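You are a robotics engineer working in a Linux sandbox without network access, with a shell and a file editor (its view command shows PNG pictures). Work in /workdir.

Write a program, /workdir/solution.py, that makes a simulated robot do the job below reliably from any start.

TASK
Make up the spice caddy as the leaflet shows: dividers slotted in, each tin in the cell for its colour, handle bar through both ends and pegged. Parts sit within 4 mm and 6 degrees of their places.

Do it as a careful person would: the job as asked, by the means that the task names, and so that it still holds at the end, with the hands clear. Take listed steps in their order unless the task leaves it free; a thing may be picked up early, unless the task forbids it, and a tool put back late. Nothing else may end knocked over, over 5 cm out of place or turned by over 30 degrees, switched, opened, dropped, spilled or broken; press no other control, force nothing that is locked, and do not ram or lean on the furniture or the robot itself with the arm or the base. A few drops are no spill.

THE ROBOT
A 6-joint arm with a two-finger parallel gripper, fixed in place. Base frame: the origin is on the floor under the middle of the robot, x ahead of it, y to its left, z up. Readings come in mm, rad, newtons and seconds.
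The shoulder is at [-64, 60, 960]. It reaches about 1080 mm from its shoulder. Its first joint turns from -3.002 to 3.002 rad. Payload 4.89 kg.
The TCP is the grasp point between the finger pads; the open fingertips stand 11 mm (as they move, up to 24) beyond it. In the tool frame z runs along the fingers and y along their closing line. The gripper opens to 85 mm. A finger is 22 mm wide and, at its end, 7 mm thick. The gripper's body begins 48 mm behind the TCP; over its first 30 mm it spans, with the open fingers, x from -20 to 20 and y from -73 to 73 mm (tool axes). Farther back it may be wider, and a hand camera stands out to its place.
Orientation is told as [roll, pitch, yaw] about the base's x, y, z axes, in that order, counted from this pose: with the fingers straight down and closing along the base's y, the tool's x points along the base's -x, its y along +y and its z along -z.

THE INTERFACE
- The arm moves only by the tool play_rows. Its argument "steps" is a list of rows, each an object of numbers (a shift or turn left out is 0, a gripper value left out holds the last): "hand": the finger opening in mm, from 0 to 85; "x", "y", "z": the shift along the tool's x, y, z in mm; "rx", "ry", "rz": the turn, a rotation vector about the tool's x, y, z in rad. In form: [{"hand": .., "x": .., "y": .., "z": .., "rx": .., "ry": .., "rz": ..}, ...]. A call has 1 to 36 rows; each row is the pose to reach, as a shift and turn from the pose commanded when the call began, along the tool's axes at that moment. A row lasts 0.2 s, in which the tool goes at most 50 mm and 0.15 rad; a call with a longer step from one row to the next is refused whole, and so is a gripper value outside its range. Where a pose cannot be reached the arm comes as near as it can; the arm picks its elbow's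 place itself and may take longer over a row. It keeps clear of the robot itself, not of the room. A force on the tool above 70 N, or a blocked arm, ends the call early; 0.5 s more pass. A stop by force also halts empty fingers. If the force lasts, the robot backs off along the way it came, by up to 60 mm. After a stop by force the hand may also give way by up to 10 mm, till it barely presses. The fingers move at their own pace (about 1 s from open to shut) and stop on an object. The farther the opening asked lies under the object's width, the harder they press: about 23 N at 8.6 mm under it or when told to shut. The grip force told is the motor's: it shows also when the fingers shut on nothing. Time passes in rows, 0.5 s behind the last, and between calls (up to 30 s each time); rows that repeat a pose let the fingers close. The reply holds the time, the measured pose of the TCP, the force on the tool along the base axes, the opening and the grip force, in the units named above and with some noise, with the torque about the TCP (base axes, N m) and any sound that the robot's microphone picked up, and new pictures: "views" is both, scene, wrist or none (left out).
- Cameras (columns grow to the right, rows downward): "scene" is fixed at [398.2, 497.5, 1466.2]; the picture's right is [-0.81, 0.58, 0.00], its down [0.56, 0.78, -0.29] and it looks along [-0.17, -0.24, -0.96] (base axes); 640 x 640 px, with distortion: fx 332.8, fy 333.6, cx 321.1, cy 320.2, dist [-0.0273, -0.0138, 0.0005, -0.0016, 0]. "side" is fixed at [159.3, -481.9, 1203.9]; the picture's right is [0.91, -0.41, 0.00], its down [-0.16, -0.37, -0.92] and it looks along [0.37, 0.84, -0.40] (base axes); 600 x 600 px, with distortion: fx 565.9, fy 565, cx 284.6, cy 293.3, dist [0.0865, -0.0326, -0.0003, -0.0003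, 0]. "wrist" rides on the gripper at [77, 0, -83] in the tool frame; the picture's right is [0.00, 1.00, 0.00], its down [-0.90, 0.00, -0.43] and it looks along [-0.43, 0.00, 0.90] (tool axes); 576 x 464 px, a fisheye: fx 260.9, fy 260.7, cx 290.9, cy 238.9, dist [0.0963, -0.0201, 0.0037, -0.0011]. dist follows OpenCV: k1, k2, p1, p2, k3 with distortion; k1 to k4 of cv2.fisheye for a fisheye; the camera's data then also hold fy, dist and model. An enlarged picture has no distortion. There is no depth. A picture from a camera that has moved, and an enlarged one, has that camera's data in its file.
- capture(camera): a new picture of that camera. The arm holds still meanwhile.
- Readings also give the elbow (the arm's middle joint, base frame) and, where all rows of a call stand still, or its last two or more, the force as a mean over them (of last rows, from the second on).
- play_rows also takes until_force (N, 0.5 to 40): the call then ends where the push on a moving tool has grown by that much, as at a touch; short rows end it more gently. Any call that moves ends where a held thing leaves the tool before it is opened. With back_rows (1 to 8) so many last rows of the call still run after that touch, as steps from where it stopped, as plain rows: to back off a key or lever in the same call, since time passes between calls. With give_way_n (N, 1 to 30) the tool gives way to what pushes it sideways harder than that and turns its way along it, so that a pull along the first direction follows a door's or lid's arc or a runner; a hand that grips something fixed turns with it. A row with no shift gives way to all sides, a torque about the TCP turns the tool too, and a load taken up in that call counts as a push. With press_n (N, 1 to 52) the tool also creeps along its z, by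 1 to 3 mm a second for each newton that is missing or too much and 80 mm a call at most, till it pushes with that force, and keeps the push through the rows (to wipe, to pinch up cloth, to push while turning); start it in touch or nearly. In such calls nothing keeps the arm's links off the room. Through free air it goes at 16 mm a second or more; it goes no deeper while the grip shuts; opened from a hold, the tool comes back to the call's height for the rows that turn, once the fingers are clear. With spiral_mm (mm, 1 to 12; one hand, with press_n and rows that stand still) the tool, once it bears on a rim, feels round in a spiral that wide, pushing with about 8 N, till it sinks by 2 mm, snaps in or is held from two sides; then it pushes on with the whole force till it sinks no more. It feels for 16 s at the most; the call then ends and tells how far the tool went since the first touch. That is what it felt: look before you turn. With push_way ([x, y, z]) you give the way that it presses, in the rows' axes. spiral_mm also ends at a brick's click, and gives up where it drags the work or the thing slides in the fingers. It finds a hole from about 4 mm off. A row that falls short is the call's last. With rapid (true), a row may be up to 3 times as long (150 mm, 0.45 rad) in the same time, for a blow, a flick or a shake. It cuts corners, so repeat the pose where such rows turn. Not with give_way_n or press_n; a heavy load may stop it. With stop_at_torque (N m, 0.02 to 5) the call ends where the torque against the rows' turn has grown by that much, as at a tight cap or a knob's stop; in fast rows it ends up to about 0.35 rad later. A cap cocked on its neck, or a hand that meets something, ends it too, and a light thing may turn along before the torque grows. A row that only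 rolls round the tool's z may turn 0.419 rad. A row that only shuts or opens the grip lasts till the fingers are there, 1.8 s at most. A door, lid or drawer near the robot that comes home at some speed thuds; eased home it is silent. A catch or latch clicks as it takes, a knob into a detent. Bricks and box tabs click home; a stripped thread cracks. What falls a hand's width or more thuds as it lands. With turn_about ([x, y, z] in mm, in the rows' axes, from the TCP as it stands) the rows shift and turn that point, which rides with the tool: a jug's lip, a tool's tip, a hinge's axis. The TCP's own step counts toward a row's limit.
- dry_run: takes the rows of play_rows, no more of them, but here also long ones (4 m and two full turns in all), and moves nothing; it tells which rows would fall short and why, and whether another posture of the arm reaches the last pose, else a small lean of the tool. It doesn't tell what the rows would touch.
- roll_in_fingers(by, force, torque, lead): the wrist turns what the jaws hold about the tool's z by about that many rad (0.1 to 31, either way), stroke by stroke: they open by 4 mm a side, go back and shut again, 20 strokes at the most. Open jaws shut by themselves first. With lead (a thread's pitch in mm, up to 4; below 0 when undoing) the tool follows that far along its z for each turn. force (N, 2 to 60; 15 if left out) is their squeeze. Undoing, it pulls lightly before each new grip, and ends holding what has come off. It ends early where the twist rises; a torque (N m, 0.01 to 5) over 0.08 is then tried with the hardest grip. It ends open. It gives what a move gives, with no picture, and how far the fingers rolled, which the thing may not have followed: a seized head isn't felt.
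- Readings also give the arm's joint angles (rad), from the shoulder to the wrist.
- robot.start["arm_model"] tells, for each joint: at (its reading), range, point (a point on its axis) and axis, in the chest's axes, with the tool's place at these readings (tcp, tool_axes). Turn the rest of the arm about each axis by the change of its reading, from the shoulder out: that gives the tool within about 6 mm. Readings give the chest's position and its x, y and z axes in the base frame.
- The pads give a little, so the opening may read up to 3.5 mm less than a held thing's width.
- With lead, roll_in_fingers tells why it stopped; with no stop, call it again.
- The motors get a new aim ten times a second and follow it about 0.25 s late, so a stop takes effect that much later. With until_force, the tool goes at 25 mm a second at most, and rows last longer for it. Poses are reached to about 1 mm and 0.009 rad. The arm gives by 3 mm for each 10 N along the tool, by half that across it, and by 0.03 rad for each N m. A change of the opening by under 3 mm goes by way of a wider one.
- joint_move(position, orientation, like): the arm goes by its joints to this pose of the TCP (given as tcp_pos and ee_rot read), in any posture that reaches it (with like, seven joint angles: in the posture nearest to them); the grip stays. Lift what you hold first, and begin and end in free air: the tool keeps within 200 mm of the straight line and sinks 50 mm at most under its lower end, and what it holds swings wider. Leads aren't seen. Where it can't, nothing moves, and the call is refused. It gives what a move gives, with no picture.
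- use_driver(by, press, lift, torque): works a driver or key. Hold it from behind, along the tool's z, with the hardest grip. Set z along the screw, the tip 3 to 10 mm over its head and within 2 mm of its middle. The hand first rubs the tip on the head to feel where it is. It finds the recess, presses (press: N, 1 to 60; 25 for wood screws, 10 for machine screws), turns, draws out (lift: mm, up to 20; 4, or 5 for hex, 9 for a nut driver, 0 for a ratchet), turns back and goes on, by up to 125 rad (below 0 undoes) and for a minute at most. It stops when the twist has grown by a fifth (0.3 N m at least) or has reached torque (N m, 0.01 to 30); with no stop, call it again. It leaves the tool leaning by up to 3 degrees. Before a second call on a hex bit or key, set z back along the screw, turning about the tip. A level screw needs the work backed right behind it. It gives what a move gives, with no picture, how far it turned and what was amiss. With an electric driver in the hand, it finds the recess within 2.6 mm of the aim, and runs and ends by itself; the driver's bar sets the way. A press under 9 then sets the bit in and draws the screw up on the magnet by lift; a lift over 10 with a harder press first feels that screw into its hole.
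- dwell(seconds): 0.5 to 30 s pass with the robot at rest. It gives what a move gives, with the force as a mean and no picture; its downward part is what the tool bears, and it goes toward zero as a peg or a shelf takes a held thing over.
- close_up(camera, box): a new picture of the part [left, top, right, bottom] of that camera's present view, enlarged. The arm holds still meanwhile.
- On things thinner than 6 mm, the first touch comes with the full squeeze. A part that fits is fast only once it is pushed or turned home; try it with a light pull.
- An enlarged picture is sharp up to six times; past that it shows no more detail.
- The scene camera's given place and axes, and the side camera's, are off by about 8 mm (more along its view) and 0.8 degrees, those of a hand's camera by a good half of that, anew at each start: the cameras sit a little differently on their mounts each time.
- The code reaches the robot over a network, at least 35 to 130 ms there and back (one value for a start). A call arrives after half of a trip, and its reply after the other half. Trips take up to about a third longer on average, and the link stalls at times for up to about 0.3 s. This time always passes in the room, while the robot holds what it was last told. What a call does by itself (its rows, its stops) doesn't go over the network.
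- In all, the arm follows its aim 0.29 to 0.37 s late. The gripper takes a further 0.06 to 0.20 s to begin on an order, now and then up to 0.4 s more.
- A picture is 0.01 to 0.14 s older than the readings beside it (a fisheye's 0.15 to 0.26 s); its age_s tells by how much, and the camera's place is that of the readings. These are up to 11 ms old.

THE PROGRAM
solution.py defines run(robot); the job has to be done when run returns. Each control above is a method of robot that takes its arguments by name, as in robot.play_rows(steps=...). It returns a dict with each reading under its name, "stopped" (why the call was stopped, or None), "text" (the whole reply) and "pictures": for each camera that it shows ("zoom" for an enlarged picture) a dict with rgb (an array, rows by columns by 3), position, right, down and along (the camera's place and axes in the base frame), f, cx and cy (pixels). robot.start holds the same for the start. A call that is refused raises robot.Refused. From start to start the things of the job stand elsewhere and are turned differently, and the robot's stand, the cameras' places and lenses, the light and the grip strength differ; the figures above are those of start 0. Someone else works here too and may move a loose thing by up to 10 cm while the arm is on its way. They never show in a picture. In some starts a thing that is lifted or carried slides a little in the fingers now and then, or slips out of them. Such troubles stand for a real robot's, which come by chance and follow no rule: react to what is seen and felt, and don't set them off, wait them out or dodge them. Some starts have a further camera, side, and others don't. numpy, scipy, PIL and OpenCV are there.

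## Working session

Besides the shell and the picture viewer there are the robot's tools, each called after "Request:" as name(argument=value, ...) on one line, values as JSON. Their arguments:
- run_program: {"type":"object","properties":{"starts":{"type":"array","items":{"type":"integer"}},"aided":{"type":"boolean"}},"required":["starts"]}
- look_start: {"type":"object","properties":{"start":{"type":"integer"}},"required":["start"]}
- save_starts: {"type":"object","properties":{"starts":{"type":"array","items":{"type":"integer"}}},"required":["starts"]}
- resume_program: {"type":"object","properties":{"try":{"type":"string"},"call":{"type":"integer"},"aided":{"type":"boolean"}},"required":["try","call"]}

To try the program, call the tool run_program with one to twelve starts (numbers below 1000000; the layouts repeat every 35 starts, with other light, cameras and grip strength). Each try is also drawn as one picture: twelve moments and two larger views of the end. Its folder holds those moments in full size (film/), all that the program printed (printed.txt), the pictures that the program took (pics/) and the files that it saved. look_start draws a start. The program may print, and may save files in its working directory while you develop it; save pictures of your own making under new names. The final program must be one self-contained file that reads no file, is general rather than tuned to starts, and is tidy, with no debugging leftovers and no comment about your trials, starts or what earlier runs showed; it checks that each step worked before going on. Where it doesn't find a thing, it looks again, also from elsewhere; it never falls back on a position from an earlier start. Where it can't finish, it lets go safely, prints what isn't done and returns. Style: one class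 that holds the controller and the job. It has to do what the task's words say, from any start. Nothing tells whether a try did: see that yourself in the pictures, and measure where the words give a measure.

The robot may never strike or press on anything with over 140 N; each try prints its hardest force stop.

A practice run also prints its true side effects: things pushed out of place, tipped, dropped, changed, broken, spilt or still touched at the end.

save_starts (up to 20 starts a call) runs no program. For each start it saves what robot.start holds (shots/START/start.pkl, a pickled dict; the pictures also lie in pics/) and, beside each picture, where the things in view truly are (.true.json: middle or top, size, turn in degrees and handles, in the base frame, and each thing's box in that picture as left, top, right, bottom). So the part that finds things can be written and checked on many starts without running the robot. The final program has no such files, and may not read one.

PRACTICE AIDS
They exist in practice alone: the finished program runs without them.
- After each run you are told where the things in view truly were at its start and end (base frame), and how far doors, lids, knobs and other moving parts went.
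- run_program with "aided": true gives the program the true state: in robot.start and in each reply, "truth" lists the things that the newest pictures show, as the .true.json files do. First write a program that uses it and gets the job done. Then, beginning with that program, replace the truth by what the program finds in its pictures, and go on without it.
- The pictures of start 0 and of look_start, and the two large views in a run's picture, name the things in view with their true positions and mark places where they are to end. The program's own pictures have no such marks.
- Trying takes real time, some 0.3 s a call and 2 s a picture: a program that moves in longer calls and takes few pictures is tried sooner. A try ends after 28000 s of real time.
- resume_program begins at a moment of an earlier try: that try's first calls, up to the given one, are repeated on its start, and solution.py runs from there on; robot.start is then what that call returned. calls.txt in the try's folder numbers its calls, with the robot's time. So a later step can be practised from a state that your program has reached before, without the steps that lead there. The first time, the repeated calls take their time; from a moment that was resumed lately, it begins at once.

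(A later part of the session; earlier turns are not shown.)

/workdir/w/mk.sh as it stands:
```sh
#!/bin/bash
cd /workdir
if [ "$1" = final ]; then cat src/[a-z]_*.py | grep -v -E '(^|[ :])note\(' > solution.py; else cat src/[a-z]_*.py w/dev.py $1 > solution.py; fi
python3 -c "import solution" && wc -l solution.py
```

Request:
run_program(starts=[175,195,178,164,179,180,186,189])

```text
start 175: the program ran to its end; ended at 872 s after 416 calls; force stops 0; side effects: none; picture: runs/044_start175/film.png
truly, at the start (base frame, mm): short divider middle [430.0, 602.0, 768.0], turned 0.0 degrees; short divider middle [430.0, 648.0, 768.0], turned 0.0 degrees; short divider middle [430.0, 158.0, 768.0], turned 0.0 degrees; short divider middle [430.0, 112.0, 768.0], turned 0.0 degrees; long divider middle [440.0, 380.0, 768.0], turned -90.0 degrees; black spice tin middle [623.0, 768.0, 780.0], turned 168.0 degrees; green spice tin middle [386.0, -46.0, 761.0], turned 6.0 degrees; pink spice tin middle [647.0, 583.0, 790.0], turned 30.0 degrees; white spice tin middle [670.0, -7.0, 780.0], turned 172.0 degrees; blue spice tin middle [639.0, 150.0, 790.0], turned -97.0 degrees; red spice tin middle [455.0, -11.0, 780.0], turned 133.0 degrees; yellow spice tin middle [741.0, 682.0, 780.0], turned -48.0 degrees; purple spice tin middle [715.0, 97.0, 780.0], turned 94.0 degrees; orange spice tin middle [334.0, 722.0, 780.0], turned -105.0 degrees; teal spice tin middle [673.0, 433.0, 790.0], turned -88.0 degrees; handle bar middle [340.0, 369.0, 748.0], turned 87.0 degrees
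truly, at the end (base frame, mm): short divider middle [560.0, 409.0, 786.0], turned 0.0 degrees; short divider middle [560.0, 467.0, 786.0], turned -180.0 degrees; short divider middle [560.0, 350.0, 786.0], turned 0.0 degrees; short divider middle [560.0, 293.0, 786.0], turned 0.0 degrees; long divider middle [560.0, 380.0, 786.0], turned -90.0 degrees; black spice tin middle [589.0, 495.0, 808.0], turned -159.0 degrees; green spice tin middle [591.0, 439.0, 808.0], turned -153.0 degrees; pink spice tin middle [590.0, 380.0, 808.0], turned 66.0 degrees; white spice tin middle [590.0, 322.0, 808.0], turned -128.0 degrees; blue spice tin middle [591.0, 264.0, 808.0], turned -20.0 degrees; red spice tin middle [531.0, 496.0, 808.0], turned -149.0 degrees; yellow spice tin middle [531.0, 439.0, 808.0], turned -34.0 degrees; purple spice tin middle [530.0, 379.0, 808.0], turned 149.0 degrees; orange spice tin middle [531.0, 321.0, 808.0], turned -118.0 degrees; teal spice tin middle [530.0, 263.0, 808.0], turned -172.0 degrees; handle bar middle [560.0, 380.0, 889.0], turned 90.0 degrees
black tin: it slipped out of the fingers
The caddy is made up.
calls 416 real 1927 cpu 171

start 195: the program ran to its end; ended at 838 s after 409 calls; force stops 0; side effects: none; picture: runs/044_start195/film.png
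truly, at the start (base frame, mm): short divider middle [624.0, -197.0, 768.0], turned -45.0 degrees; short divider middle [656.0, -164.0, 768.0], turned -45.0 degrees; short divider middle [310.0, -511.0, 768.0], turned -45.0 degrees; short divider middle [277.0, -543.0, 768.0], turned -45.0 degrees; long divider middle [474.0, -361.0, 768.0], turned -135.0 degrees; black spice tin middle [877.0, -300.0, 790.0], turned 166.0 degrees; green spice tin middle [507.0, -754.0, 780.0], turned -167.0 degrees; pink spice tin middle [815.0, -257.0, 790.0], turned -3.0 degrees; white spice tin middle [197.0, -544.0, 790.0], turned 32.0 degrees; blue spice tin middle [140.0, -578.0, 780.0], turned 141.0 degrees; red spice tin middle [260.0, -730.0, 780.0], turned -131.0 degrees; yellow spice tin middle [684.0, -78.0, 790.0], turned 123.0 degrees; purple spice tin middle [453.0, -665.0, 790.0], turned 59.0 degrees; orange spice tin middle [816.0, -115.0, 761.0], turned -48.0 degrees; teal spice tin middle [866.0, -189.0, 780.0], turned -64.0 degrees; handle bar middle [407.0, -278.0, 754.0], turned 56.0 degrees
truly, at the end (base frame, mm): short divider middle [579.0, -425.0, 786.0], turned -45.0 degrees; short divider middle [619.0, -384.0, 786.0], turned -45.0 degrees; short divider middle [538.0, -466.0, 786.0], turned -45.0 degrees; short divider middle [497.0, -507.0, 786.0], turned 135.0 degrees; long divider middle [559.0, -445.0, 786.0], turned -135.0 degrees; black spice tin middle [662.0, -385.0, 808.0], turned 69.0 degrees; green spice tin middle [620.0, -426.0, 808.0], turned -136.0 degrees; pink spice tin middle [580.0, -467.0, 808.0], turned -70.0 degrees; white spice tin middle [539.0, -509.0, 808.0], turned 32.0 degrees; blue spice tin middle [498.0, -548.0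, 808.0], turned -99.0 degrees; red spice tin middle [619.0, -343.0, 808.0], turned -29.0 degrees; yellow spice tin middle [578.0, -384.0, 808.0], turned 51.0 degrees; purple spice tin middle [537.0, -426.0, 808.0], turned 130.0 degrees; orange spice tin middle [496.0, -467.0, 808.0], turned -176.0 degrees; teal spice tin middle [454.0, -506.0, 808.0], turned -148.0 degrees; handle bar middle [557.0, -446.0, 889.0], turned 45.0 degrees
The caddy is made up.
calls 409 real 1951 cpu 172

start 178: the program ran to its end; ended at 1099 s after 514 calls; force stops 0; side effects: none; picture: runs/044_start178/film.png
truly, at the start (base frame, mm): short divider middle [530.0, 652.0, 768.0], turned 0.0 degrees; short divider middle [530.0, 698.0, 768.0], turned 0.0 degrees; short divider middle [530.0, 208.0, 768.0], turned 0.0 degrees; short divider middle [530.0, 162.0, 768.0], turned 0.0 degrees; long divider middle [540.0, 430.0, 768.0], turned -90.0 degrees; black spice tin middle [772.0, 739.0, 790.0], turned 69.0 degrees; green spice tin middle [639.0, 101.0, 790.0], turned 2.0 degrees; pink spice tin middle [691.0, 835.0, 780.0], turned 69.0 degrees; white spice tin middle [557.0, 103.0, 790.0], turned -18.0 degrees; blue spice tin middle [770.0, 1.0, 761.0], turned -176.0 degrees; red spice tin middle [693.0, 163.0, 790.0], turned -168.0 degrees; yellow spice tin middle [686.0, 641.0, 790.0], turned 102.0 degrees; purple spice tin middle [576.0, 35.0, 780.0], turned 162.0 degrees; orange spice tin middle [437.0, 752.0, 780.0], turned 119.0 degrees; teal spice tin middle [615.0, 823.0, 780.0], turned -159.0 degrees; handle bar middle [488.0, 430.0, 768.0], turned -90.0 degrees
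truly, at the end (base frame, mm): short divider middle [660.0, 401.0, 786.0], turned 0.0 degrees; short divider middle [660.0, 459.0, 786.0], turned 0.0 degrees; short divider middle [660.0, 344.0, 786.0], turned 0.0 degrees; short divider middle [660.0, 517.0, 786.0], turned 0.0 degrees; long divider middle [660.0, 431.0, 786.0], turned -90.0 degrees; black spice tin middle [690.0, 546.0, 808.0], turned 112.0 degrees; green spice tin middle [689.0, 488.0, 808.0], turned 58.0 degrees; pink spice tin middle [689.0, 429.0, 808.0], turned 38.0 degrees; white spice tin middle [691.0, 373.0, 808.0], turned 48.0 degrees; blue spice tin middle [690.0, 313.0, 808.0], turned -157.0 degrees; red spice tin middle [630.0, 546.0, 808.0], turned -108.0 degrees; yellow spice tin middle [631.0, 488.0, 808.0], turned 48.0 degrees; purple spice tin middle [630.0, 429.0, 808.0], turned 125.0 degrees; orange spice tin middle [630.0, 371.0, 808.0], turned 113.0 degrees; teal spice tin middle [630.0, 314.0, 808.0], turned 93.0 degrees; handle bar middle [660.0, 430.0, 889.0], turned 90.0 degrees
black tin: it slipped out of the fingers
blue tin: it slipped out of the fingers
The caddy is made up.
calls 514 real 2263 cpu 217

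start 164: the program ran to its end; ended at 975 s after 471 calls; force stops 0; side effects: none; picture: runs/044_start164/film.png
truly, at the start (base frame, mm): short divider middle [630.0, 52.0, 768.0], turned 0.0 degrees; short divider middle [630.0, 98.0, 768.0], turned 0.0 degrees; short divider middle [630.0, -392.0, 768.0], turned 0.0 degrees; short divider middle [630.0, -438.0, 768.0], turned 0.0 degrees; long divider middle [640.0, -170.0, 768.0], turned -90.0 degrees; black spice tin middle [629.0, 213.0, 780.0], turned 174.0 degrees; green spice tin middle [757.0, -506.0, 790.0], turned -11.0 degrees; pink spice tin middle [809.0, 98.0, 790.0], turned 48.0 degrees; white spice tin middle [780.0, -414.0, 790.0], turned -32.0 degrees; blue spice tin middle [666.0, -580.0, 780.0], turned 160.0 degrees; red spice tin middle [939.0, -450.0, 780.0], turned -10.0 degrees; yellow spice tin middle [532.0, 145.0, 780.0], turned -40.0 degrees; purple spice tin middle [526.0, -362.0, 780.0], turned 18.0 degrees; orange spice tin middle [775.0, 168.0, 790.0], turned 2.0 degrees; teal spice tin middle [952.0, 126.0, 762.0], turned 93.0 degrees; handle bar middle [588.0, -170.0, 768.0], turned -90.0 degrees
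truly, at the end (base frame, mm): short divider middle [760.0, -141.0, 786.0], turned 0.0 degrees; short divider middle [761.0, -256.0, 786.0], turned -180.0 degrees; short divider middle [760.0, -199.0, 786.0], turned 0.0 degrees; short divider middle [760.0, -83.0, 786.0], turned 0.0 degrees; long divider middle [761.0, -170.0, 786.0], turned -90.0 degrees; black spice tin middle [789.0, -52.0, 808.0], turned 90.0 degrees; green spice tin middle [790.0, -112.0, 808.0], turned -16.0 degrees; pink spice tin middle [791.0, -170.0, 808.0], turned 0.0 degrees; white spice tin middle [793.0, -228.0, 808.0], turned -37.0 degrees; blue spice tin middle [791.0, -286.0, 808.0], turned 124.0 degrees; red spice tin middle [729.0, -53.0, 808.0], turned 92.0 degrees; yellow spice tin middle [731.0, -111.0, 808.0], turned -88.0 degrees; purple spice tin middle [731.0, -168.0, 808.0], turned 18.0 degrees; orange spice tin middle [731.0, -228.0, 808.0], turned -45.0 degrees; teal spice tin middle [731.0, -285.0, 808.0], turned -161.0 degrees; handle bar middle [760.0, -171.0, 889.0], turned -90.0 degrees
handle bar: the fingers met something on their way to it
The caddy is made up.
calls 471 real 2264 cpu 240

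start 179: the program ran to its end; ended at 1019 s after 478 calls; force stops 0; side effects: none; picture: runs/044_start179/film.png
truly, at the start (base frame, mm): short divider middle [580.0, 552.0, 768.0], turned 0.0 degrees; short divider middle [580.0, 598.0, 768.0], turned 0.0 degrees; short divider middle [580.0, 108.0, 768.0], turned 0.0 degrees; short divider middle [580.0, 62.0, 768.0], turned 0.0 degrees; long divider middle [590.0, 330.0, 768.0], turned -90.0 degrees; black spice tin middle [450.0, 476.0, 761.0], turned 87.0 degrees; green spice tin middle [727.0, 75.0, 790.0], turned 127.0 degrees; pink spice tin middle [718.0, 556.0, 790.0], turned 128.0 degrees; white spice tin middle [713.0, -83.0, 780.0], turned -20.0 degrees; blue spice tin middle [801.0, -104.0, 761.0], turned -176.0 degrees; red spice tin middle [821.0, 198.0, 790.0], turned -68.0 degrees; yellow spice tin middle [865.0, 691.0, 780.0], turned 75.0 degrees; purple spice tin middle [641.0, -102.0, 762.0], turned 5.0 degrees; orange spice tin middle [462.0, 645.0, 780.0], turned -32.0 degrees; teal spice tin middle [762.0, 766.0, 761.0], turned -1.0 degrees; handle bar middle [484.0, 160.0, 748.0], turned 87.0 degrees
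truly, at the end (base frame, mm): short divider middle [710.0, 359.0, 786.0], turned 0.0 degrees; short divider middle [710.0, 418.0, 786.0], turned 0.0 degrees; short divider middle [710.0, 302.0, 786.0], turned 0.0 degrees; short divider middle [710.0, 243.0, 786.0], turned 0.0 degrees; long divider middle [710.0, 330.0, 786.0], turned -90.0 degrees; black spice tin middle [740.0, 446.0, 808.0], turned 23.0 degrees; green spice tin middle [741.0, 388.0, 808.0], turned 177.0 degrees; pink spice tin middle [741.0, 330.0, 808.0], turned -130.0 degrees; white spice tin middle [740.0, 272.0, 808.0], turned 44.0 degrees; blue spice tin middle [741.0, 213.0, 808.0], turned -157.0 degrees; red spice tin middle [680.0, 447.0, 808.0], turned -1.0 degrees; yellow spice tin middle [680.0, 389.0, 808.0], turned 75.0 degrees; purple spice tin middle [681.0, 332.0, 808.0], turned 82.0 degrees; orange spice tin middle [682.0, 272.0, 808.0], turned -37.0 degrees; teal spice tin middle [680.0, 214.0, 808.0], turned -116.0 degrees; handle bar middle [709.0, 332.0, 889.0], turned 90.0 degrees
teal tin: it slipped out of the fingers
The caddy is made up.
calls 478 real 2186 cpu 216

start 180: the program ran to its end; ended at 1044 s after 487 calls; force stops 0; side effects: none; picture: runs/044_start180/film.png
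truly, at the start (base frame, mm): short divider middle [630.0, -48.0, 768.0], turned 0.0 degrees; short divider middle [630.0, -2.0, 768.0], turned 0.0 degrees; short divider middle [630.0, -492.0, 768.0], turned 0.0 degrees; short divider middle [630.0, -538.0, 768.0], turned 0.0 degrees; long divider middle [640.0, -270.0, 768.0], turned -90.0 degrees; black spice tin middle [760.0, -44.0, 790.0], turned -82.0 degrees; green spice tin middle [949.0, -574.0, 761.0], turned 87.0 degrees; pink spice tin middle [924.0, 61.0, 780.0], turned -177.0 degrees; white spice tin middle [530.0, -343.0, 780.0], turned 107.0 degrees; blue spice tin middle [839.0, -687.0, 762.0], turned -176.0 degrees; red spice tin middle [647.0, -677.0, 780.0], turned 163.0 degrees; yellow spice tin middle [529.0, 55.0, 780.0], turned 24.0 degrees; purple spice tin middle [773.0, -494.0, 790.0], turned 99.0 degrees; orange spice tin middle [633.0, 162.0, 762.0], turned -178.0 degrees; teal spice tin middle [797.0, 48.0, 790.0], turned 129.0 degrees; handle bar middle [588.0, -270.0, 768.0], turned -90.0 degrees
truly, at the end (base frame, mm): short divider middle [760.0, -242.0, 786.0], turned 0.0 degrees; short divider middle [761.0, -184.0, 786.0], turned 0.0 degrees; short divider middle [761.0, -300.0, 786.0], turned 0.0 degrees; short divider middle [761.0, -357.0, 786.0], turned 0.0 degrees; long divider middle [761.0, -271.0, 786.0], turned -90.0 degrees; black spice tin middle [787.0, -154.0, 808.0], turned -111.0 degrees; green spice tin middle [790.0, -212.0, 808.0], turned 74.0 degrees; pink spice tin middle [790.0, -272.0, 808.0], turned 141.0 degrees; white spice tin middle [790.0, -328.0, 808.0], turned 101.0 degrees; blue spice tin middle [790.0, -389.0, 808.0], turned 135.0 degrees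; red spice tin middle [730.0, -154.0, 808.0], turned -83.0 degrees; yellow spice tin middle [730.0, -212.0, 808.0], turned 82.0 degrees; purple spice tin middle [730.0, -270.0, 808.0], turned 95.0 degrees; orange spice tin middle [730.0, -328.0, 808.0], turned -101.0 degrees; teal spice tin middle [730.0, -386.0, 808.0], turned 75.0 degrees; handle bar middle [761.0, -272.0, 889.0], turned 90.0 degrees
orange tin: it slipped out of the fingers
The caddy is made up.
calls 487 real 2240 cpu 246

start 186: the program ran to its end; ended at 1333 s after 569 calls; force stops 0; side effects: none; picture: runs/044_start186/film.png
truly, at the start (base frame, mm): short divider middle [553.0, -267.0, 768.0], turned -45.0 degrees; short divider middle [585.0, -235.0, 768.0], turned -45.0 degrees; short divider middle [239.0, -581.0, 768.0], turned -45.0 degrees; short divider middle [206.0, -614.0, 768.0], turned -45.0 degrees; long divider middle [403.0, -431.0, 768.0], turned -135.0 degrees; black spice tin middle [852.0, -423.0, 761.0], turned 44.0 degrees; green spice tin middle [569.0, -600.0, 790.0], turned 133.0 degrees; pink spice tin middle [756.0, -206.0, 780.0], turned -3.0 degrees; white spice tin middle [205.0, -472.0, 780.0], turned -51.0 degrees; blue spice tin middle [175.0, -697.0, 790.0], turned -25.0 degrees; red spice tin middle [284.0, -709.0, 790.0], turned 43.0 degrees; yellow spice tin middle [748.0, -344.0, 790.0], turned 110.0 degrees; purple spice tin middle [278.0, -812.0, 790.0], turned -158.0 degrees; orange spice tin middle [651.0, -102.0, 780.0], turned -130.0 degrees; teal spice tin middle [703.0, -163.0, 780.0], turned -44.0 degrees; handle bar middle [366.0, -395.0, 768.0], turned -135.0 degrees
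truly, at the end (base frame, mm): short divider middle [549.0, -455.0, 786.0], turned -45.0 degrees; short divider middle [426.0, -578.0, 786.0], turned 135.0 degrees; short divider middle [508.0, -496.0, 786.0], turned -45.0 degrees; short divider middle [467.0, -537.0, 786.0], turned -45.0 degrees; long divider middle [488.0, -516.0, 786.0], turned -135.0 degrees; black spice tin middle [592.0, -456.0, 808.0], turned -110.0 degrees; green spice tin middle [550.0, -496.0, 808.0], turned 98.0 degrees; pink spice tin middle [509.0, -538.0, 808.0], turned -69.0 degrees; white spice tin middle [467.0, -579.0, 808.0], turned -56.0 degrees; blue spice tin middle [427.0, -621.0, 808.0], turned -67.0 degrees; red spice tin middle [550.0, -413.0, 808.0], turned 142.0 degrees; yellow spice tin middle [508.0, -453.0, 808.0], turned 152.0 degrees; purple spice tin middle [467.0, -495.0, 808.0], turned -164.0 degrees; orange spice tin middle [426.0, -538.0, 808.0], turned 117.0 degrees; teal spice tin middle [385.0, -577.0, 808.0], turned -119.0 degrees; handle bar middle [487.0, -516.0, 889.0], turned 45.0 degrees
black tin: it slipped out of the fingers
red tin: the fingers met something on their way to it
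orange tin: it slipped out of the fingers
orange tin: it slipped out of the fingers
orange tin: it slipped out of the fingers
orange tin: it slipped out of the fingers
left peg: it slipped out of the fingers
The caddy is made up.
calls 569 real 2716 cpu 309

start 189: the program ran to its end; ended at 877 s after 431 calls; force stops 0; side effects: none; picture: runs/044_start189/film.png
truly, at the start (base frame, mm): short divider middle [430.0, 652.0, 768.0], turned 0.0 degrees; short divider middle [430.0, 698.0, 768.0], turned 0.0 degrees; short divider middle [430.0, 208.0, 768.0], turned 0.0 degrees; short divider middle [430.0, 162.0, 768.0], turned 0.0 degrees; long divider middle [440.0, 430.0, 768.0], turned -90.0 degrees; black spice tin middle [564.0, 753.0, 790.0], turned 152.0 degrees; green spice tin middle [469.0, 111.0, 790.0], turned -58.0 degrees; pink spice tin middle [642.0, 866.0, 761.0], turned 172.0 degrees; white spice tin middle [328.0, 93.0, 780.0], turned -68.0 degrees; blue spice tin middle [482.0, 20.0, 780.0], turned 55.0 degrees; red spice tin middle [638.0, 153.0, 790.0], turned -2.0 degrees; yellow spice tin middle [747.0, 707.0, 780.0], turned -129.0 degrees; purple spice tin middle [681.0, 85.0, 790.0], turned -41.0 degrees; orange spice tin middle [491.0, 850.0, 780.0], turned 90.0 degrees; teal spice tin middle [570.0, 660.0, 790.0], turned -104.0 degrees; handle bar middle [325.0, 382.0, 748.0], turned -97.0 degrees
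truly, at the end (base frame, mm): short divider middle [560.0, 343.0, 786.0], turned 180.0 degrees; short divider middle [560.0, 518.0, 786.0], turned 0.0 degrees; short divider middle [560.0, 460.0, 786.0], turned 0.0 degrees; short divider middle [560.0, 402.0, 786.0], turned 0.0 degrees; long divider middle [561.0, 430.0, 786.0], turned -90.0 degrees; black spice tin middle [590.0, 548.0, 808.0], turned -178.0 degrees; green spice tin middle [590.0, 489.0, 808.0], turned -4.0 degrees; pink spice tin middle [590.0, 430.0, 808.0], turned 137.0 degrees; white spice tin middle [591.0, 372.0, 808.0], turned -14.0 degrees; blue spice tin middle [590.0, 315.0, 808.0], turned 152.0 degrees; red spice tin middle [532.0, 548.0, 808.0], turned 58.0 degrees; yellow spice tin middle [531.0, 490.0, 808.0], turned -118.0 degrees; purple spice tin middle [530.0, 431.0, 808.0], turned -83.0 degrees; orange spice tin middle [531.0, 373.0, 808.0], turned 84.0 degrees; teal spice tin middle [530.0, 315.0, 808.0], turned 155.0 degrees; handle bar middle [560.0, 430.0, 889.0], turned -90.0 degrees
The caddy is made up.
calls 431 real 1989 cpu 165
```

View /workdir/runs/044_start186/film.png

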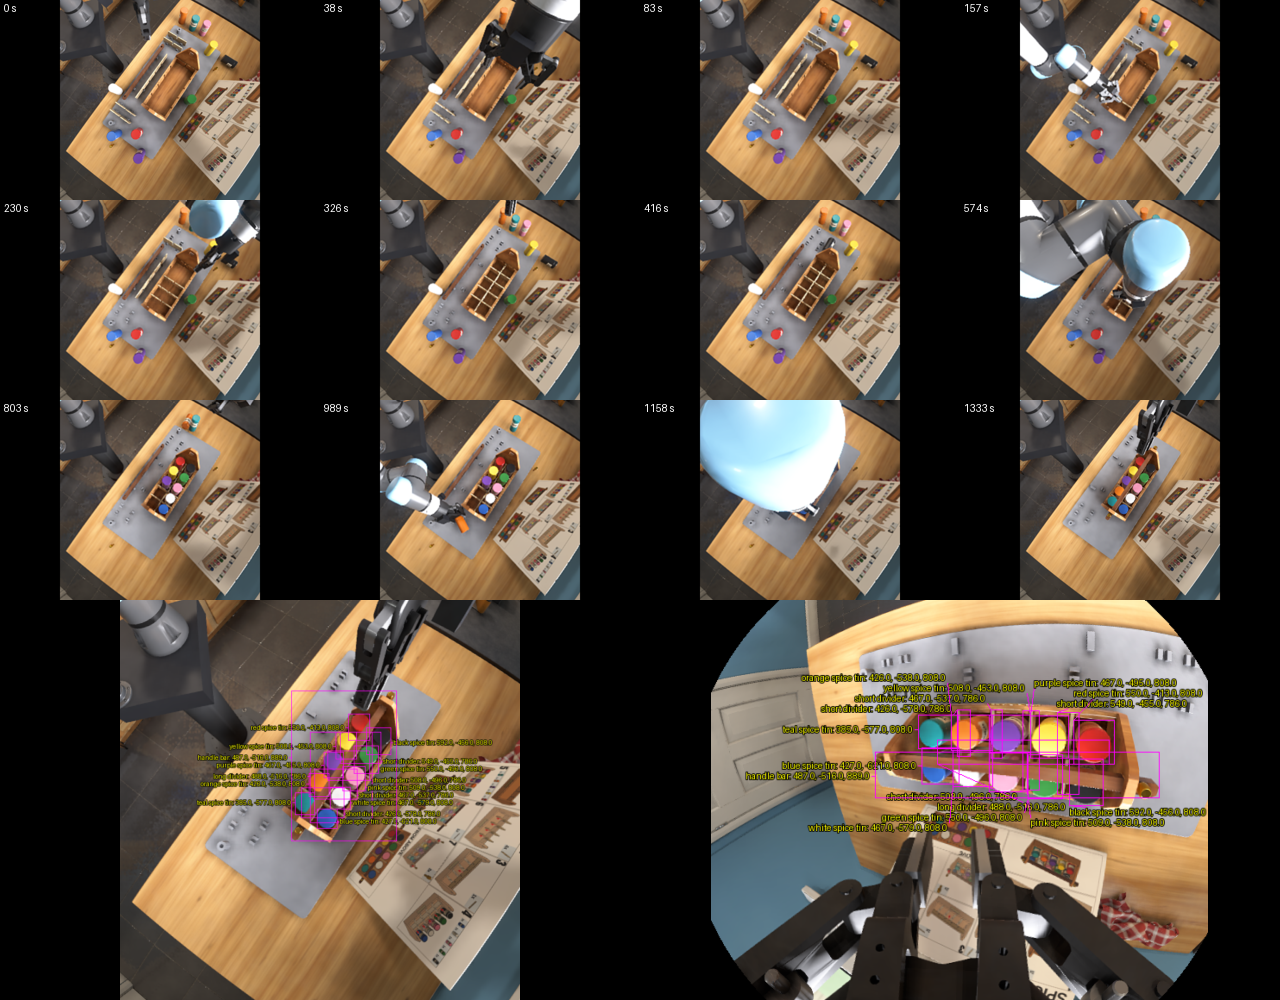

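```bash
cd /workdir/w; cat t57.py; timeout 300 python3 t57.py $(cd ../runs; ls -d 044_*) 2>&1 | tail -30; ls ../runs/044_start186 ../runs/044_start186/film
```

```text
from lib import *
import lib,sys
lib.note=lambda *a:0
for r in sorted(os.path.basename(d) for r in sys.argv[1:] for d in glob.glob(f'/workdir/runs/{r}*')):
    j=state(r); n=len(j.D['log']); V=pics(j,n,6); b=j.bar
    for p in j.parts[-3:]: p.pose=j.seat_of(p); p.done=True
    j.review(V,j.parts[-3:])
    print(r,j.caddy[:2,3],*[(inverse(j.seat_of(p))@p.pose)[:3,3] for p in j.parts[-3:]],apply(j.work,b.pose[:3,3]),apply(j.work,j.caddy[:3,3]))
044_start164 [-0.1  0.2] [-1.8  0.  -1.2] [ 0.   1.  -1.2] [-0.6  0.6 -1. ] [ 760.1 -172.3  887. ] [ 760.1 -170.5  748.2]
044_start175 [-0.1 -0.2] [-0.5  0.1 -0.6] [-0.2  1.2 -1.4] [ 0.4 -0.3 -0.7] [560.9 379.  887.8] [560.9 379.3 748.4]
044_start178 [-0.2 -0.3] [ 0.  -0.3 -0.6] [-0.2 -0.1 -0.9] [-0.2 -0.4 -0.8] [660.2 431.1 888.1] [660.  431.2 748.7]
044_start179 [ 0.  -0.5] [ 1.2  1.  -0.5] [-0.1  0.1 -1. ] [-0.1 -0.6  0.2] [709.4 330.7 888.6] [710.5 329.3 749.1]
044_start180 [ 0.1 -0.3] [-1.6 -0.4 -0.7] [-0.   0.6 -1.9] [-0.1  0.5 -1.2] [ 760.  -270.8  887.8] [ 759.7 -269.2  748.5]
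044_start186 [-0.2 -0.2] [-0.8  0.8 -1. ] [ 0.2  0.7 -1.4] [-0.7  0.4 -1.3] [ 486.7 -516.6  888.2] [ 487.8 -516.6  749.2]
044_start189 [-0.1  0.3] [-0.7  0.2 -0.4] [ 0.5  0.3 -2.3] [ 0.3 -0.7 -0.1] [558.8 429.4 888.2] [559.1 430.1 748.7]
044_start195 [ 0.  -0.2] [-0.9  0.6 -0.7] [-1.  -0.1 -2. ] [-0.3  0.1 -0.9] [ 558.1 -445.8  887.7] [ 559.2 -445.8  748.4]
../runs/044_start186:
calls.txt
film
film.png
log.pkl
notes.txt
pics
printed.txt
solution.py

../runs/044_start186/film:
00_0s.png
01_38s.png
02_83s.png
03_157s.png
04_230s.png
05_326s.png
06_416s.png
07_574s.png
08_803s.png
09_989s.png
10_1158s.png
11_1333s.png
```

```bash
cd /workdir; w/mk.sh final; awk 'length>120{print FILENAME": "FNR}' solution.py; python3 -m pyflakes solution.py 2>&1 | head; sed -n 1,400p solution.py
```

```text
1919 solution.py
python3.13: No module named pyflakes
"""Makes up the spice caddy: dividers, tins, handle bar and pegs.

Lengths are in mm. Once the caddy is found, all poses (4 x 4 matrices) are in the work frame: its origin is
under the middle of the caddy on the top of the mat, x runs from the caddy's front to its back, z is up.
"""
import itertools
from contextlib import contextmanager, suppress
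from functools import lru_cache
from types import SimpleNamespace as Record

import cv2
import numpy as np
from scipy import fft, ndimage
from scipy.optimize import linear_sum_assignment
from scipy.spatial import ConvexHull
from scipy.spatial.distance import cdist
from scipy.spatial.transform import Rotation

X, Y, Z = np.eye(3)

# The kit.
MAT_HEIGHT = 750.0                      # over the floor; a first guess that the survey refines
TABLE_Z = -10.0
TABLE = (-280, 510, -595, 595)
MAT = (-200, 130, -360, 360)
FLOOR_Z, RIM_Z = 18.0, 54.0             # the caddy's floor and the top of its walls
END_IN, END_OUT = 147.6, 159.1          # the faces of its end boards
END_OUTLINE = [(-69.2, 0), (-69.2, 66), (-21.7, 156), (-12.8, 161.8), (12.8, 161.8), (21.7, 156), (69.2, 66),
               (69.2, 0)]
HOLE_Z = 140.0
SLOTS = (-87.0, -29.0, 29.0, 87.0)
CELL_X, CELL_Y = (30.0, -30.0), (116.0, 58.0, 0.0, -58.0, -116.0)
SHORT, LONG, BAR = np.array([123.0, 5, 36]), np.array([293.0, 5, 36]), np.array([380.0, 16, 16])
SHORT_STANDS = [(-130.0, y) for y in (-268.0, -222.0, 222.0, 268.0)]
LONG_STAND, BAR_STAND = (-120.0, 0.0), (-172.0, 0.0)
PEG_HOLDERS, HOLDER_TOP = [(-150.0, -322.0), (-150.0, 322.0)], 25.0
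LEAFLET = [(0, -210, -5), (0, 210, -5), (149, 210, 253), (149, -210, 253)]      # from the middle of its foot
PEG_HOLE = 170.5                        # from the middle of the bar
TIN = ((-40.0, 40.0, 22.0),)                            # cylinders round the axis: from, to, radius
PEG = ((-32.0, -8.0, 4.0), (-8.0, 8.0, 7.0))            # counted from the middle of the head
TIN_PROFILE = ((-40, 19), (-38, 21.4), (25, 21.4), (25, 21.9), (39.5, 22))      # heights and radii
PEG_PROFILE = ((-31.7, 2.3), (-25, 3.9), (-7.6, 3.9), (-7.6, 6.8), (6.6, 6.8), (7.8, 5.7))

# The leaflet's plan, back row first and each row from the left, with each colour's hue, saturation and lightness.
ROWS = (('black', 'green', 'pink', 'white', 'blue'), ('red', 'yellow', 'purple', 'orange', 'teal'))
COLOURS = {'black': (30, 0.2, 0.26), 'green': (112, 0.48, 0.52), 'pink': (352, 0.4, 0.72), 'white': (33, 0.18, 0.75),
           'blue': (224, 0.47, 0.53), 'red': (6, 0.77, 0.7), 'yellow': (45, 0.8, 0.77), 'purple': (280, 0.41, 0.52),
           'orange': (26, 0.77, 0.9), 'teal': (177, 0.48, 0.5),
           'brass': (39, 0.77, 0.6), 'walnut': (22, 0.5, 0.6), 'birch': (38, 0.32, 0.75)}

# The robot.
TOOL_DOWN = np.diag([-1.0, 1.0, -1.0])
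UPPER_ARM, FOREARM, WRIST_SIDE, WRIST_AHEAD, TOOL_LENGTH = 425.0, 392.0, 134.0, 100.0, 242.0
LINK_RADII = (66.0, 41.0, 47.0)         # of the forearm, the first wrist link and the rest of the wrist
JOINT_LOW = np.array([-2.9, -1.2, 0.12, -0.9, 0.35, -2.98])
JOINT_HIGH = np.array([1.9, 1.9, 2.72, 4.2, 2.79, 2.98])
PEDESTAL, MAST = ((-170, -215, 0), (175, 215, 815)), ((-175, -175, 0), (-70, -90, 1700))     # with room to spare
CAMERA_PLACE, CAMERA_PITCH = np.array([77.0, 0.0, -82.0]), 0.4442
SEARCH_DISTANCE = 390.0
HOVER = 70.0                            # the hand's distance from a grasp for the last look
SURVEY = [(-130, -370), (90, -370), (30, -110), (-130, -125), (-130, 125), (30, 110), (90, 370), (-130, 370)]
OUTSKIRTS = [(x, y) for x in (-130, 100, 320) for y in (-500, 500)] + [(300, -300), (300, 300)]
LEVEL, FREELY = (5, 5, 0.4, 0.003, 0.003, 0.05), (4, 4, 3, 0.05, 0.05, 0.05)     # how a part may shift and turn
REACHES = np.array([3, 2, 1.4, 1, 0.6, 0.4])     # how far a fit looks for edges, round by round, in details' sizes
AWKWARD = 45.0                          # the cost at which a plan is given up


# ---------------------------------------------------------------- poses

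def unit(v):
    return v / np.maximum(np.linalg.norm(v, axis=-1, keepdims=True), 1e-9)


def turn(axis, angle=1.0):
    return cv2.Rodrigues(np.asarray(axis, float) * angle)[0]


def rotvec(rotation):
    return Rotation.from_matrix(rotation).as_rotvec()


def pose(place=(0, 0, 0), rotation=None):
    result = np.eye(4)
    result[:3, 3] = place
    if rotation is not None:
        result[:3, :3] = rotation
    return result


def inverse(t):
    return pose(-t[:3, :3].T @ t[:3, 3], t[:3, :3].T)


def apply(t, points):
    return np.asarray(points, float) @ t[:3, :3].T + t[:3, 3]


def shifted(t, by):
    return pose(t[:3, 3] + by, t[:3, :3])


def turned(t, rotation, about):
    return pose(about + rotation @ (t[:3, 3] - about), rotation @ t[:3, :3])


def nudged(t, x):
    """The pose moved by a shift and a rotation vector, both in its own axes."""
    return t @ pose(x[:3], turn(x[3:6]))


def blend(a, b, share):
    step = rotvec(a[:3, :3].T @ b[:3, :3])
    return pose(a[:3, 3] + share * (b[:3, 3] - a[:3, 3]), a[:3, :3] @ turn(step, share))


def gap(a, b):
    """Distance and angle between two poses."""
    cosine = (np.trace(a[:3, :3].T @ b[:3, :3]) - 1) / 2
    return np.linalg.norm(a[:3, 3] - b[:3, 3]), np.arccos(np.clip(cosine, -1, 1))


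def line(a, b, step, angle_step=0.12):
    """Poses along the straight way from a (left out) to b."""
    distance, angle = gap(a, b)
    count = max(1, int(np.ceil(max(distance / step, angle / angle_step))))
    return [blend(a, b, k / count) for k in range(1, count + 1)]


def heading(angle):
    return np.array([np.cos(angle), np.sin(angle), 0.0])


def around(count):
    return np.arange(count) * 2 * np.pi / count


def within(rectangle, points, margin=0.0):
    x, y = np.asarray(points)[..., 0], np.asarray(points)[..., 1]
    return ((x > rectangle[0] + margin) & (x < rectangle[1] - margin)
            & (y > rectangle[2] + margin) & (y < rectangle[3] - margin))


def ground(points):
    return np.where(within(MAT, points), 0.0, TABLE_Z)


CAMERA = pose(CAMERA_PLACE, turn(Y, -CAMERA_PITCH) @ turn(Z, np.pi / 2))


# ---------------------------------------------------------------- the arm, about its first axis

def arm_joints(tool):
    """Joint angles (elbow up) for a tool pose, or None where it is out of comfortable reach."""
    wrist = tool[:3, 3] - TOOL_LENGTH * tool[:3, 2]
    radius = np.hypot(wrist[0], wrist[1])
    if radius < 240:
        return None
    pan = np.arctan2(wrist[1], wrist[0]) - np.arcsin(WRIST_SIDE / radius)
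    n = turn(Z, -pan) @ tool[:3, :3] @ TOOL_DOWN
    pitch, lean, roll = np.arctan2(n[0, 2], n[2, 2]), np.arcsin(np.clip(n[1, 2], -1, 1)), np.arctan2(n[1, 0], n[1, 1])
    ahead = np.sqrt(radius ** 2 - WRIST_SIDE ** 2) - WRIST_AHEAD * np.cos(pitch)
    up = wrist[2] + WRIST_AHEAD * np.sin(pitch)
    cosine = (ahead ** 2 + up ** 2 - UPPER_ARM ** 2 - FOREARM ** 2) / (2 * UPPER_ARM * FOREARM)
    if abs(cosine) > 1:
        return None
    elbow = np.arccos(cosine)
    shoulder = np.arctan2(ahead, up) - np.arctan2(FOREARM * np.sin(elbow), UPPER_ARM + FOREARM * cosine)
    q = np.array([pan, shoulder, elbow, shoulder + elbow - pitch, np.pi / 2 + lean, -roll])
    return q if np.all(q > JOINT_LOW) and np.all(q < JOINT_HIGH) else None


def arm_links(q):
    """The tool pose, and points along the middle of the forearm and wrist."""
    pan = turn(Z, q[0])
    pitch = q[1] + q[2] - q[3]
    elbow = UPPER_ARM * np.array([np.sin(q[1]), 0, np.cos(q[1])])
    first = elbow + FOREARM * np.array([np.sin(q[1] + q[2]), 0, np.cos(q[1] + q[2])])
    second = first + WRIST_SIDE * Y
    third = second + WRIST_AHEAD * np.array([np.cos(pitch), 0, -np.sin(pitch)])
    rotation = turn(Y, pitch) @ turn(X, np.pi / 2 - q[4]) @ turn(Z, -q[5]) @ TOOL_DOWN
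    spines = [np.linspace(elbow, first, 18) + 8 * Y, np.linspace(first, second, 9),
              np.vstack([np.linspace(1.15 * second - 0.15 * third, third, 6),
                         np.linspace(third - 15 * rotation[:, 2], third + 55 * rotation[:, 2], 4)])]
    return pose(pan @ (third + TOOL_LENGTH * rotation[:, 2]), pan @ rotation), [spine @ pan.T for spine in spines]


def fingertip(opening):
    """How far the fingertips stand beyond the TCP."""
    return np.sqrt(57.15 ** 2 - (opening / 2 - 5.7) ** 2) - 32.8


def box_skin(low, high, step):
    """Points on the faces of a box."""
    ticks = [np.linspace(a, b, int(np.ceil(abs(b - a) / step)) + 1) for a, b in zip(low, high)]
    points = np.stack(np.meshgrid(*ticks), -1).reshape(-1, 3)
    return points[(np.isclose(points, low) | np.isclose(points, high)).any(1)]


def round_skin(sections, step):
    """Points on the sides of a stack of cylinders."""
    return np.array([radius * heading(a) + z * Z for low, high, radius in sections
                     for z in np.linspace(low, high, int(np.ceil((high - low) / step)) + 1)
                     for a in around(max(6, int(6.3 * radius / step)))])


@lru_cache(maxsize=None)
def hand_skin(opening):
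    """Points on the gripper and its camera, in the tool frame."""
    tip, y = fingertip(opening), opening / 2
    knuckle = np.array([0, 60 + 0.12 * opening, -60 - 0.2 * opening])
    link = [np.array([x, y + 27, tip - 47]) * (1 - s) + (knuckle + x * X) * s
            for x in (-14, 0, 14) for s in np.linspace(0, 1.15, 6)]
    finger = np.vstack([box_skin((-11, y, tip - 37), (11, y + 7, tip), 7.5),
                        box_skin((-7, y + 13, tip - 37), (7, y + 13, tip - 6), 8),
                        box_skin((-14, y + 2, tip - 52), (14, y + 26, tip - 39), 14), link])
    camera = apply(CAMERA, box_skin((-14, -14, -27), (14, 14, 2), 15))
    return np.vstack([finger, finger * [1, -1, 1], camera, [(48, 0, -103), (60, 0, -98)],
                      box_skin((-20, -36, -82), (20, 36, -48), 18), round_skin([(-190, -86, 38)], 20),
                      box_skin((-53, -13, -110), (-30, 13, -74), 13)])


# ---------------------------------------------------------------- solids

def solid(corners, margin=0.0):
    """A convex obstacle. The margin is extra room that moves should leave around it."""
    corners = np.asarray(corners, float)
    planes = np.unique(ConvexHull(corners).equations.round(4), axis=0)
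    return Record(corners=corners, planes=planes, low=corners.min(0), high=corners.max(0), margin=margin)


def moved(solids, t):
    result = []
    for body in solids:
        corners = apply(t, body.corners)
        result.append(Record(corners=corners, planes=body.planes @ inverse(t), low=corners.min(0), high=corners.max(0),
                             margin=body.margin))
    return result


def box_corners(low, high):
    return np.array(list(itertools.product(*zip(low, high))), float)


def block(low, high, margin=0.0):
    return solid(box_corners(low, high), margin)


def clearance(points, solids, enough=30.0):
    """The least distance (at most `enough`) from any of the points to any of the solids."""
    least, low, high = enough, points.min(0), points.max(0)
    for body in solids:
        if max((body.low - high).max(), (low - body.high).max()) - body.margin >= least:
            continue
        outside = np.maximum(np.maximum(body.low - points, points - body.high), 0)
        outside = np.sqrt(np.einsum('ij,ij->i', outside, outside))
        near = outside <= max(least + body.margin, 0)
        if near.any():
            depth = (body.planes[:, :3] @ points[near].T + body.planes[:, 3:]).max(0)
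            least = min(least, np.where(depth > 0, np.maximum(depth, outside[near]), depth).min() - body.margin)
    return least


def inside(points, solids):
    """Which points lie well within a solid."""
    result = np.zeros(points.shape[:-1], bool)
    for body in solids:
        near = ((points > body.low) & (points < body.high)).all(-1)
        result[near] |= (points[near] @ body.planes[:, :3].T + body.planes[:, 3]).max(1) < -1
    return result


def hidden(points, eye, solids):
    """Which points have a solid between themselves and the eye."""
    result = np.zeros(len(points), bool)
    low, high = np.minimum(points.min(0), eye), np.maximum(points.max(0), eye)
    for body in solids:
        if (body.low > high).any() or (body.high < low + 1).any():
            continue
        start = body.planes[:, :3] @ points.T + body.planes[:, 3:] + 1.0
        slope = body.planes[:, :3] @ (eye - points).T
        cut = -start / np.where(abs(slope) < 1e-9, 1e-9, slope)
        result |= np.where(slope <= -1e-9, cut, 0).max(0) < np.where(slope > -1e-9, cut, 1).min(0)
    return result


def caddy_solids():
    result = [block((-69.2, -END_OUT, -30), (69.2, END_OUT, FLOOR_Z))]
    for s in (1, -1):
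        result.append(block((s * 57.5, -END_IN, 0), (s * 69.2, END_IN, RIM_Z)))
        result.append(solid([(x, s * y, z) for x, z in END_OUTLINE for y in (END_IN, END_OUT)]))
    return result


def bench_solids():
    """The table and the wall behind it, and the mat with its edges and stands."""
    result = [block((TABLE[0], TABLE[2], -700), (TABLE[1], 1500, TABLE_Z), -2),
              block((MAT[0], MAT[2], -100), (MAT[1], MAT[3], 0), -2),
              block((TABLE[1] - 70, -1500, 100), (TABLE[1] + 100, 1500, 1500))]
    result += [block((x - 1, MAT[2], TABLE_Z), (x + 1, MAT[3], 0), 0.5) for x in MAT[:2]]
    result += [block((MAT[0], y - 1, TABLE_Z), (MAT[1], y + 1, 0), 0.5) for y in MAT[2:]]
    for clip in CLIPS:
        result += moved([block((-6, side * 3.2, 0), (6, side * 11.5, 12)) for side in (1, -1)], clip)
    result += [block((-188, y - 7, 0), (-156, y + 7, 10)) for y in (-110, 110)]
    result += [solid(round_skin([(0, HOLDER_TOP, 13)], 9) + [x, y, 0]) for x, y in PEG_HOLDERS]
    return result


CADDY = caddy_solids()
CLIPS = [pose((x + d, y, 0)) for x, y in SHORT_STANDS for d in (-36.5, 36.5)]     # the two halves of each stand
CLIPS += [pose((LONG_STAND[0], y, 0), turn(Z, np.pi / 2)) for y in (-88.0, 88.0)]


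# ---------------------------------------------------------------- pictures

def levels(image):
    """The values of an image, which may be kept in whole numbers to save memory."""
    return image / np.float32({np.uint8: 255, np.int16: 100}.get(image.dtype.type, 1))


def make_view(picture):
    """A picture with its camera. `told` is the camera's pose as read, `pose` the best known one."""
    u, _, vt = np.linalg.svd(np.column_stack([picture['right'], picture['down'], picture['along']]))
    told = pose(picture['position'], u @ vt)
    rgb = np.ascontiguousarray(picture['rgb'], np.uint8)
    lab = np.int16(cv2.cvtColor(levels(rgb), cv2.COLOR_RGB2Lab) * [100, 150, 150])
    return Record(rgb=rgb, lab=lab, told=told, pose=told,
                  focal=np.array([picture['f'], picture.get('fy', picture['f'])]),
                  middle=np.array([picture['cx'], picture['cy']]) - 0.5, model=picture.get('model'),
                  dist=picture.get('dist'), usable=np.full(rgb.shape[:2], 255, np.uint8),
                  brightness=max(np.percentile(levels(rgb[::8, ::8]).max(-1), 75), 0.05), cast=np.ones(3))


def project(view, points, camera=None):
    q = apply(inverse(view.pose if camera is None else camera), points)
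    if view.model == 'fisheye':
        radius = np.maximum(np.hypot(q[..., 0], q[..., 1]), 1e-9)
        angle = np.minimum(np.arctan2(radius, q[..., 2]), 1.6)
        flat = q[..., :2] * (angle * np.polyval([*view.dist[::-1], 1], angle ** 2) / radius)[..., None]
    else:
        flat = q[..., :2] / np.maximum(q[..., 2:], 1.0)
        if view.dist is not None:
            k1, k2, p1, p2, k3 = view.dist
            r2 = np.minimum((flat ** 2).sum(-1, keepdims=True), 2.5)
            flat = flat * (np.polyval([k3, k2, k1, 1], r2) + 2 * flat @ [[p2], [p1]]) + r2 * [p2, p1]
    return view.middle + view.focal * flat


def sample(image, pixels):
    """The image's values at pixels of any shape; zero outside."""
    flat = np.clip(pixels.reshape(-1, 2), -9, 9999).astype(np.float32)
    count = len(flat)
    flat = np.pad(flat, ((0, 256 - count % 256), (0, 0))).reshape(-1, 256, 2)
    values = levels(cv2.remap(image, flat, None, cv2.INTER_LINEAR))
    return values.reshape(-1, *image.shape[2:])[:count].reshape(*pixels.shape[:-1], *image.shape[2:])


def paint_over(image, pixels, value):
    cv2.fillConvexPoly(image, cv2.convexHull(np.int32(np.clip(pixels, -9999, 9999))), value)


def mask_hand(view, opening, mount, spare):
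    """Marks the parts of a wrist picture that the gripper or the lens's rim takes up."""
    tip, y = fingertip(opening), opening / 2
    parts = [box_corners((-22, -75, -75), (22, 75, -44))]
    for s in (1, -1):
        parts.append(box_corners((-11 - spare, s * (y - spare), tip - 40),
                                 (11 + spare, s * (y + 13 + spare), tip + spare)))
        parts.append(np.vstack([box_corners((-16, s * (y - spare), tip - 45), (16, s * (y + 30), tip - 35 + spare)),
                                box_corners((-22, 0, -70), (22, s * 78, -55))]))
    for corners in parts:
        points = np.vstack([corners * share + corner * (1 - share) for corner in corners for share in (0.5, 1)])
        paint_over(view.usable, project(view, points, CAMERA @ mount), 0)
    if view.model == 'fisheye':
        rows, columns = np.indices(view.usable.shape)
        view.usable[np.hypot(columns - view.middle[0], rows - view.middle[1]) > 1.19 * view.focal[0]] = 0


def in_sight(view, points, solids=()):
    return (sample(view.usable, project(view, points)) > 0.99) & ~hidden(points, view.pose[:3, 3], solids)


def plane_grid(rectangle, step, z):
    x, y = np.meshgrid(np.arange(rectangle[0], rectangle[1], step), np.arange(rectangle[2], rectangle[3], step),
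                       indexing='ij')
    return np.stack([x, y, np.full(x.shape, z)], -1).astype(float)


# ---------------------------------------------------------------- fitting shapes to edges

def along_edges(segments, step):
    """Points along straight edges, each followed by its edge's direction."""
    rows = []
    for a, b in np.asarray(segments, float):
        count = max(1, round(np.linalg.norm(b - a) / step))
        rows += [np.r_[a + (b - a) * (k + 0.5) / count, unit(b - a)] for k in range(count)]
    return np.array(rows).reshape(-1, 6)


def loop(corners):
    return list(zip(corners, [*corners[1:], corners[0]]))
```

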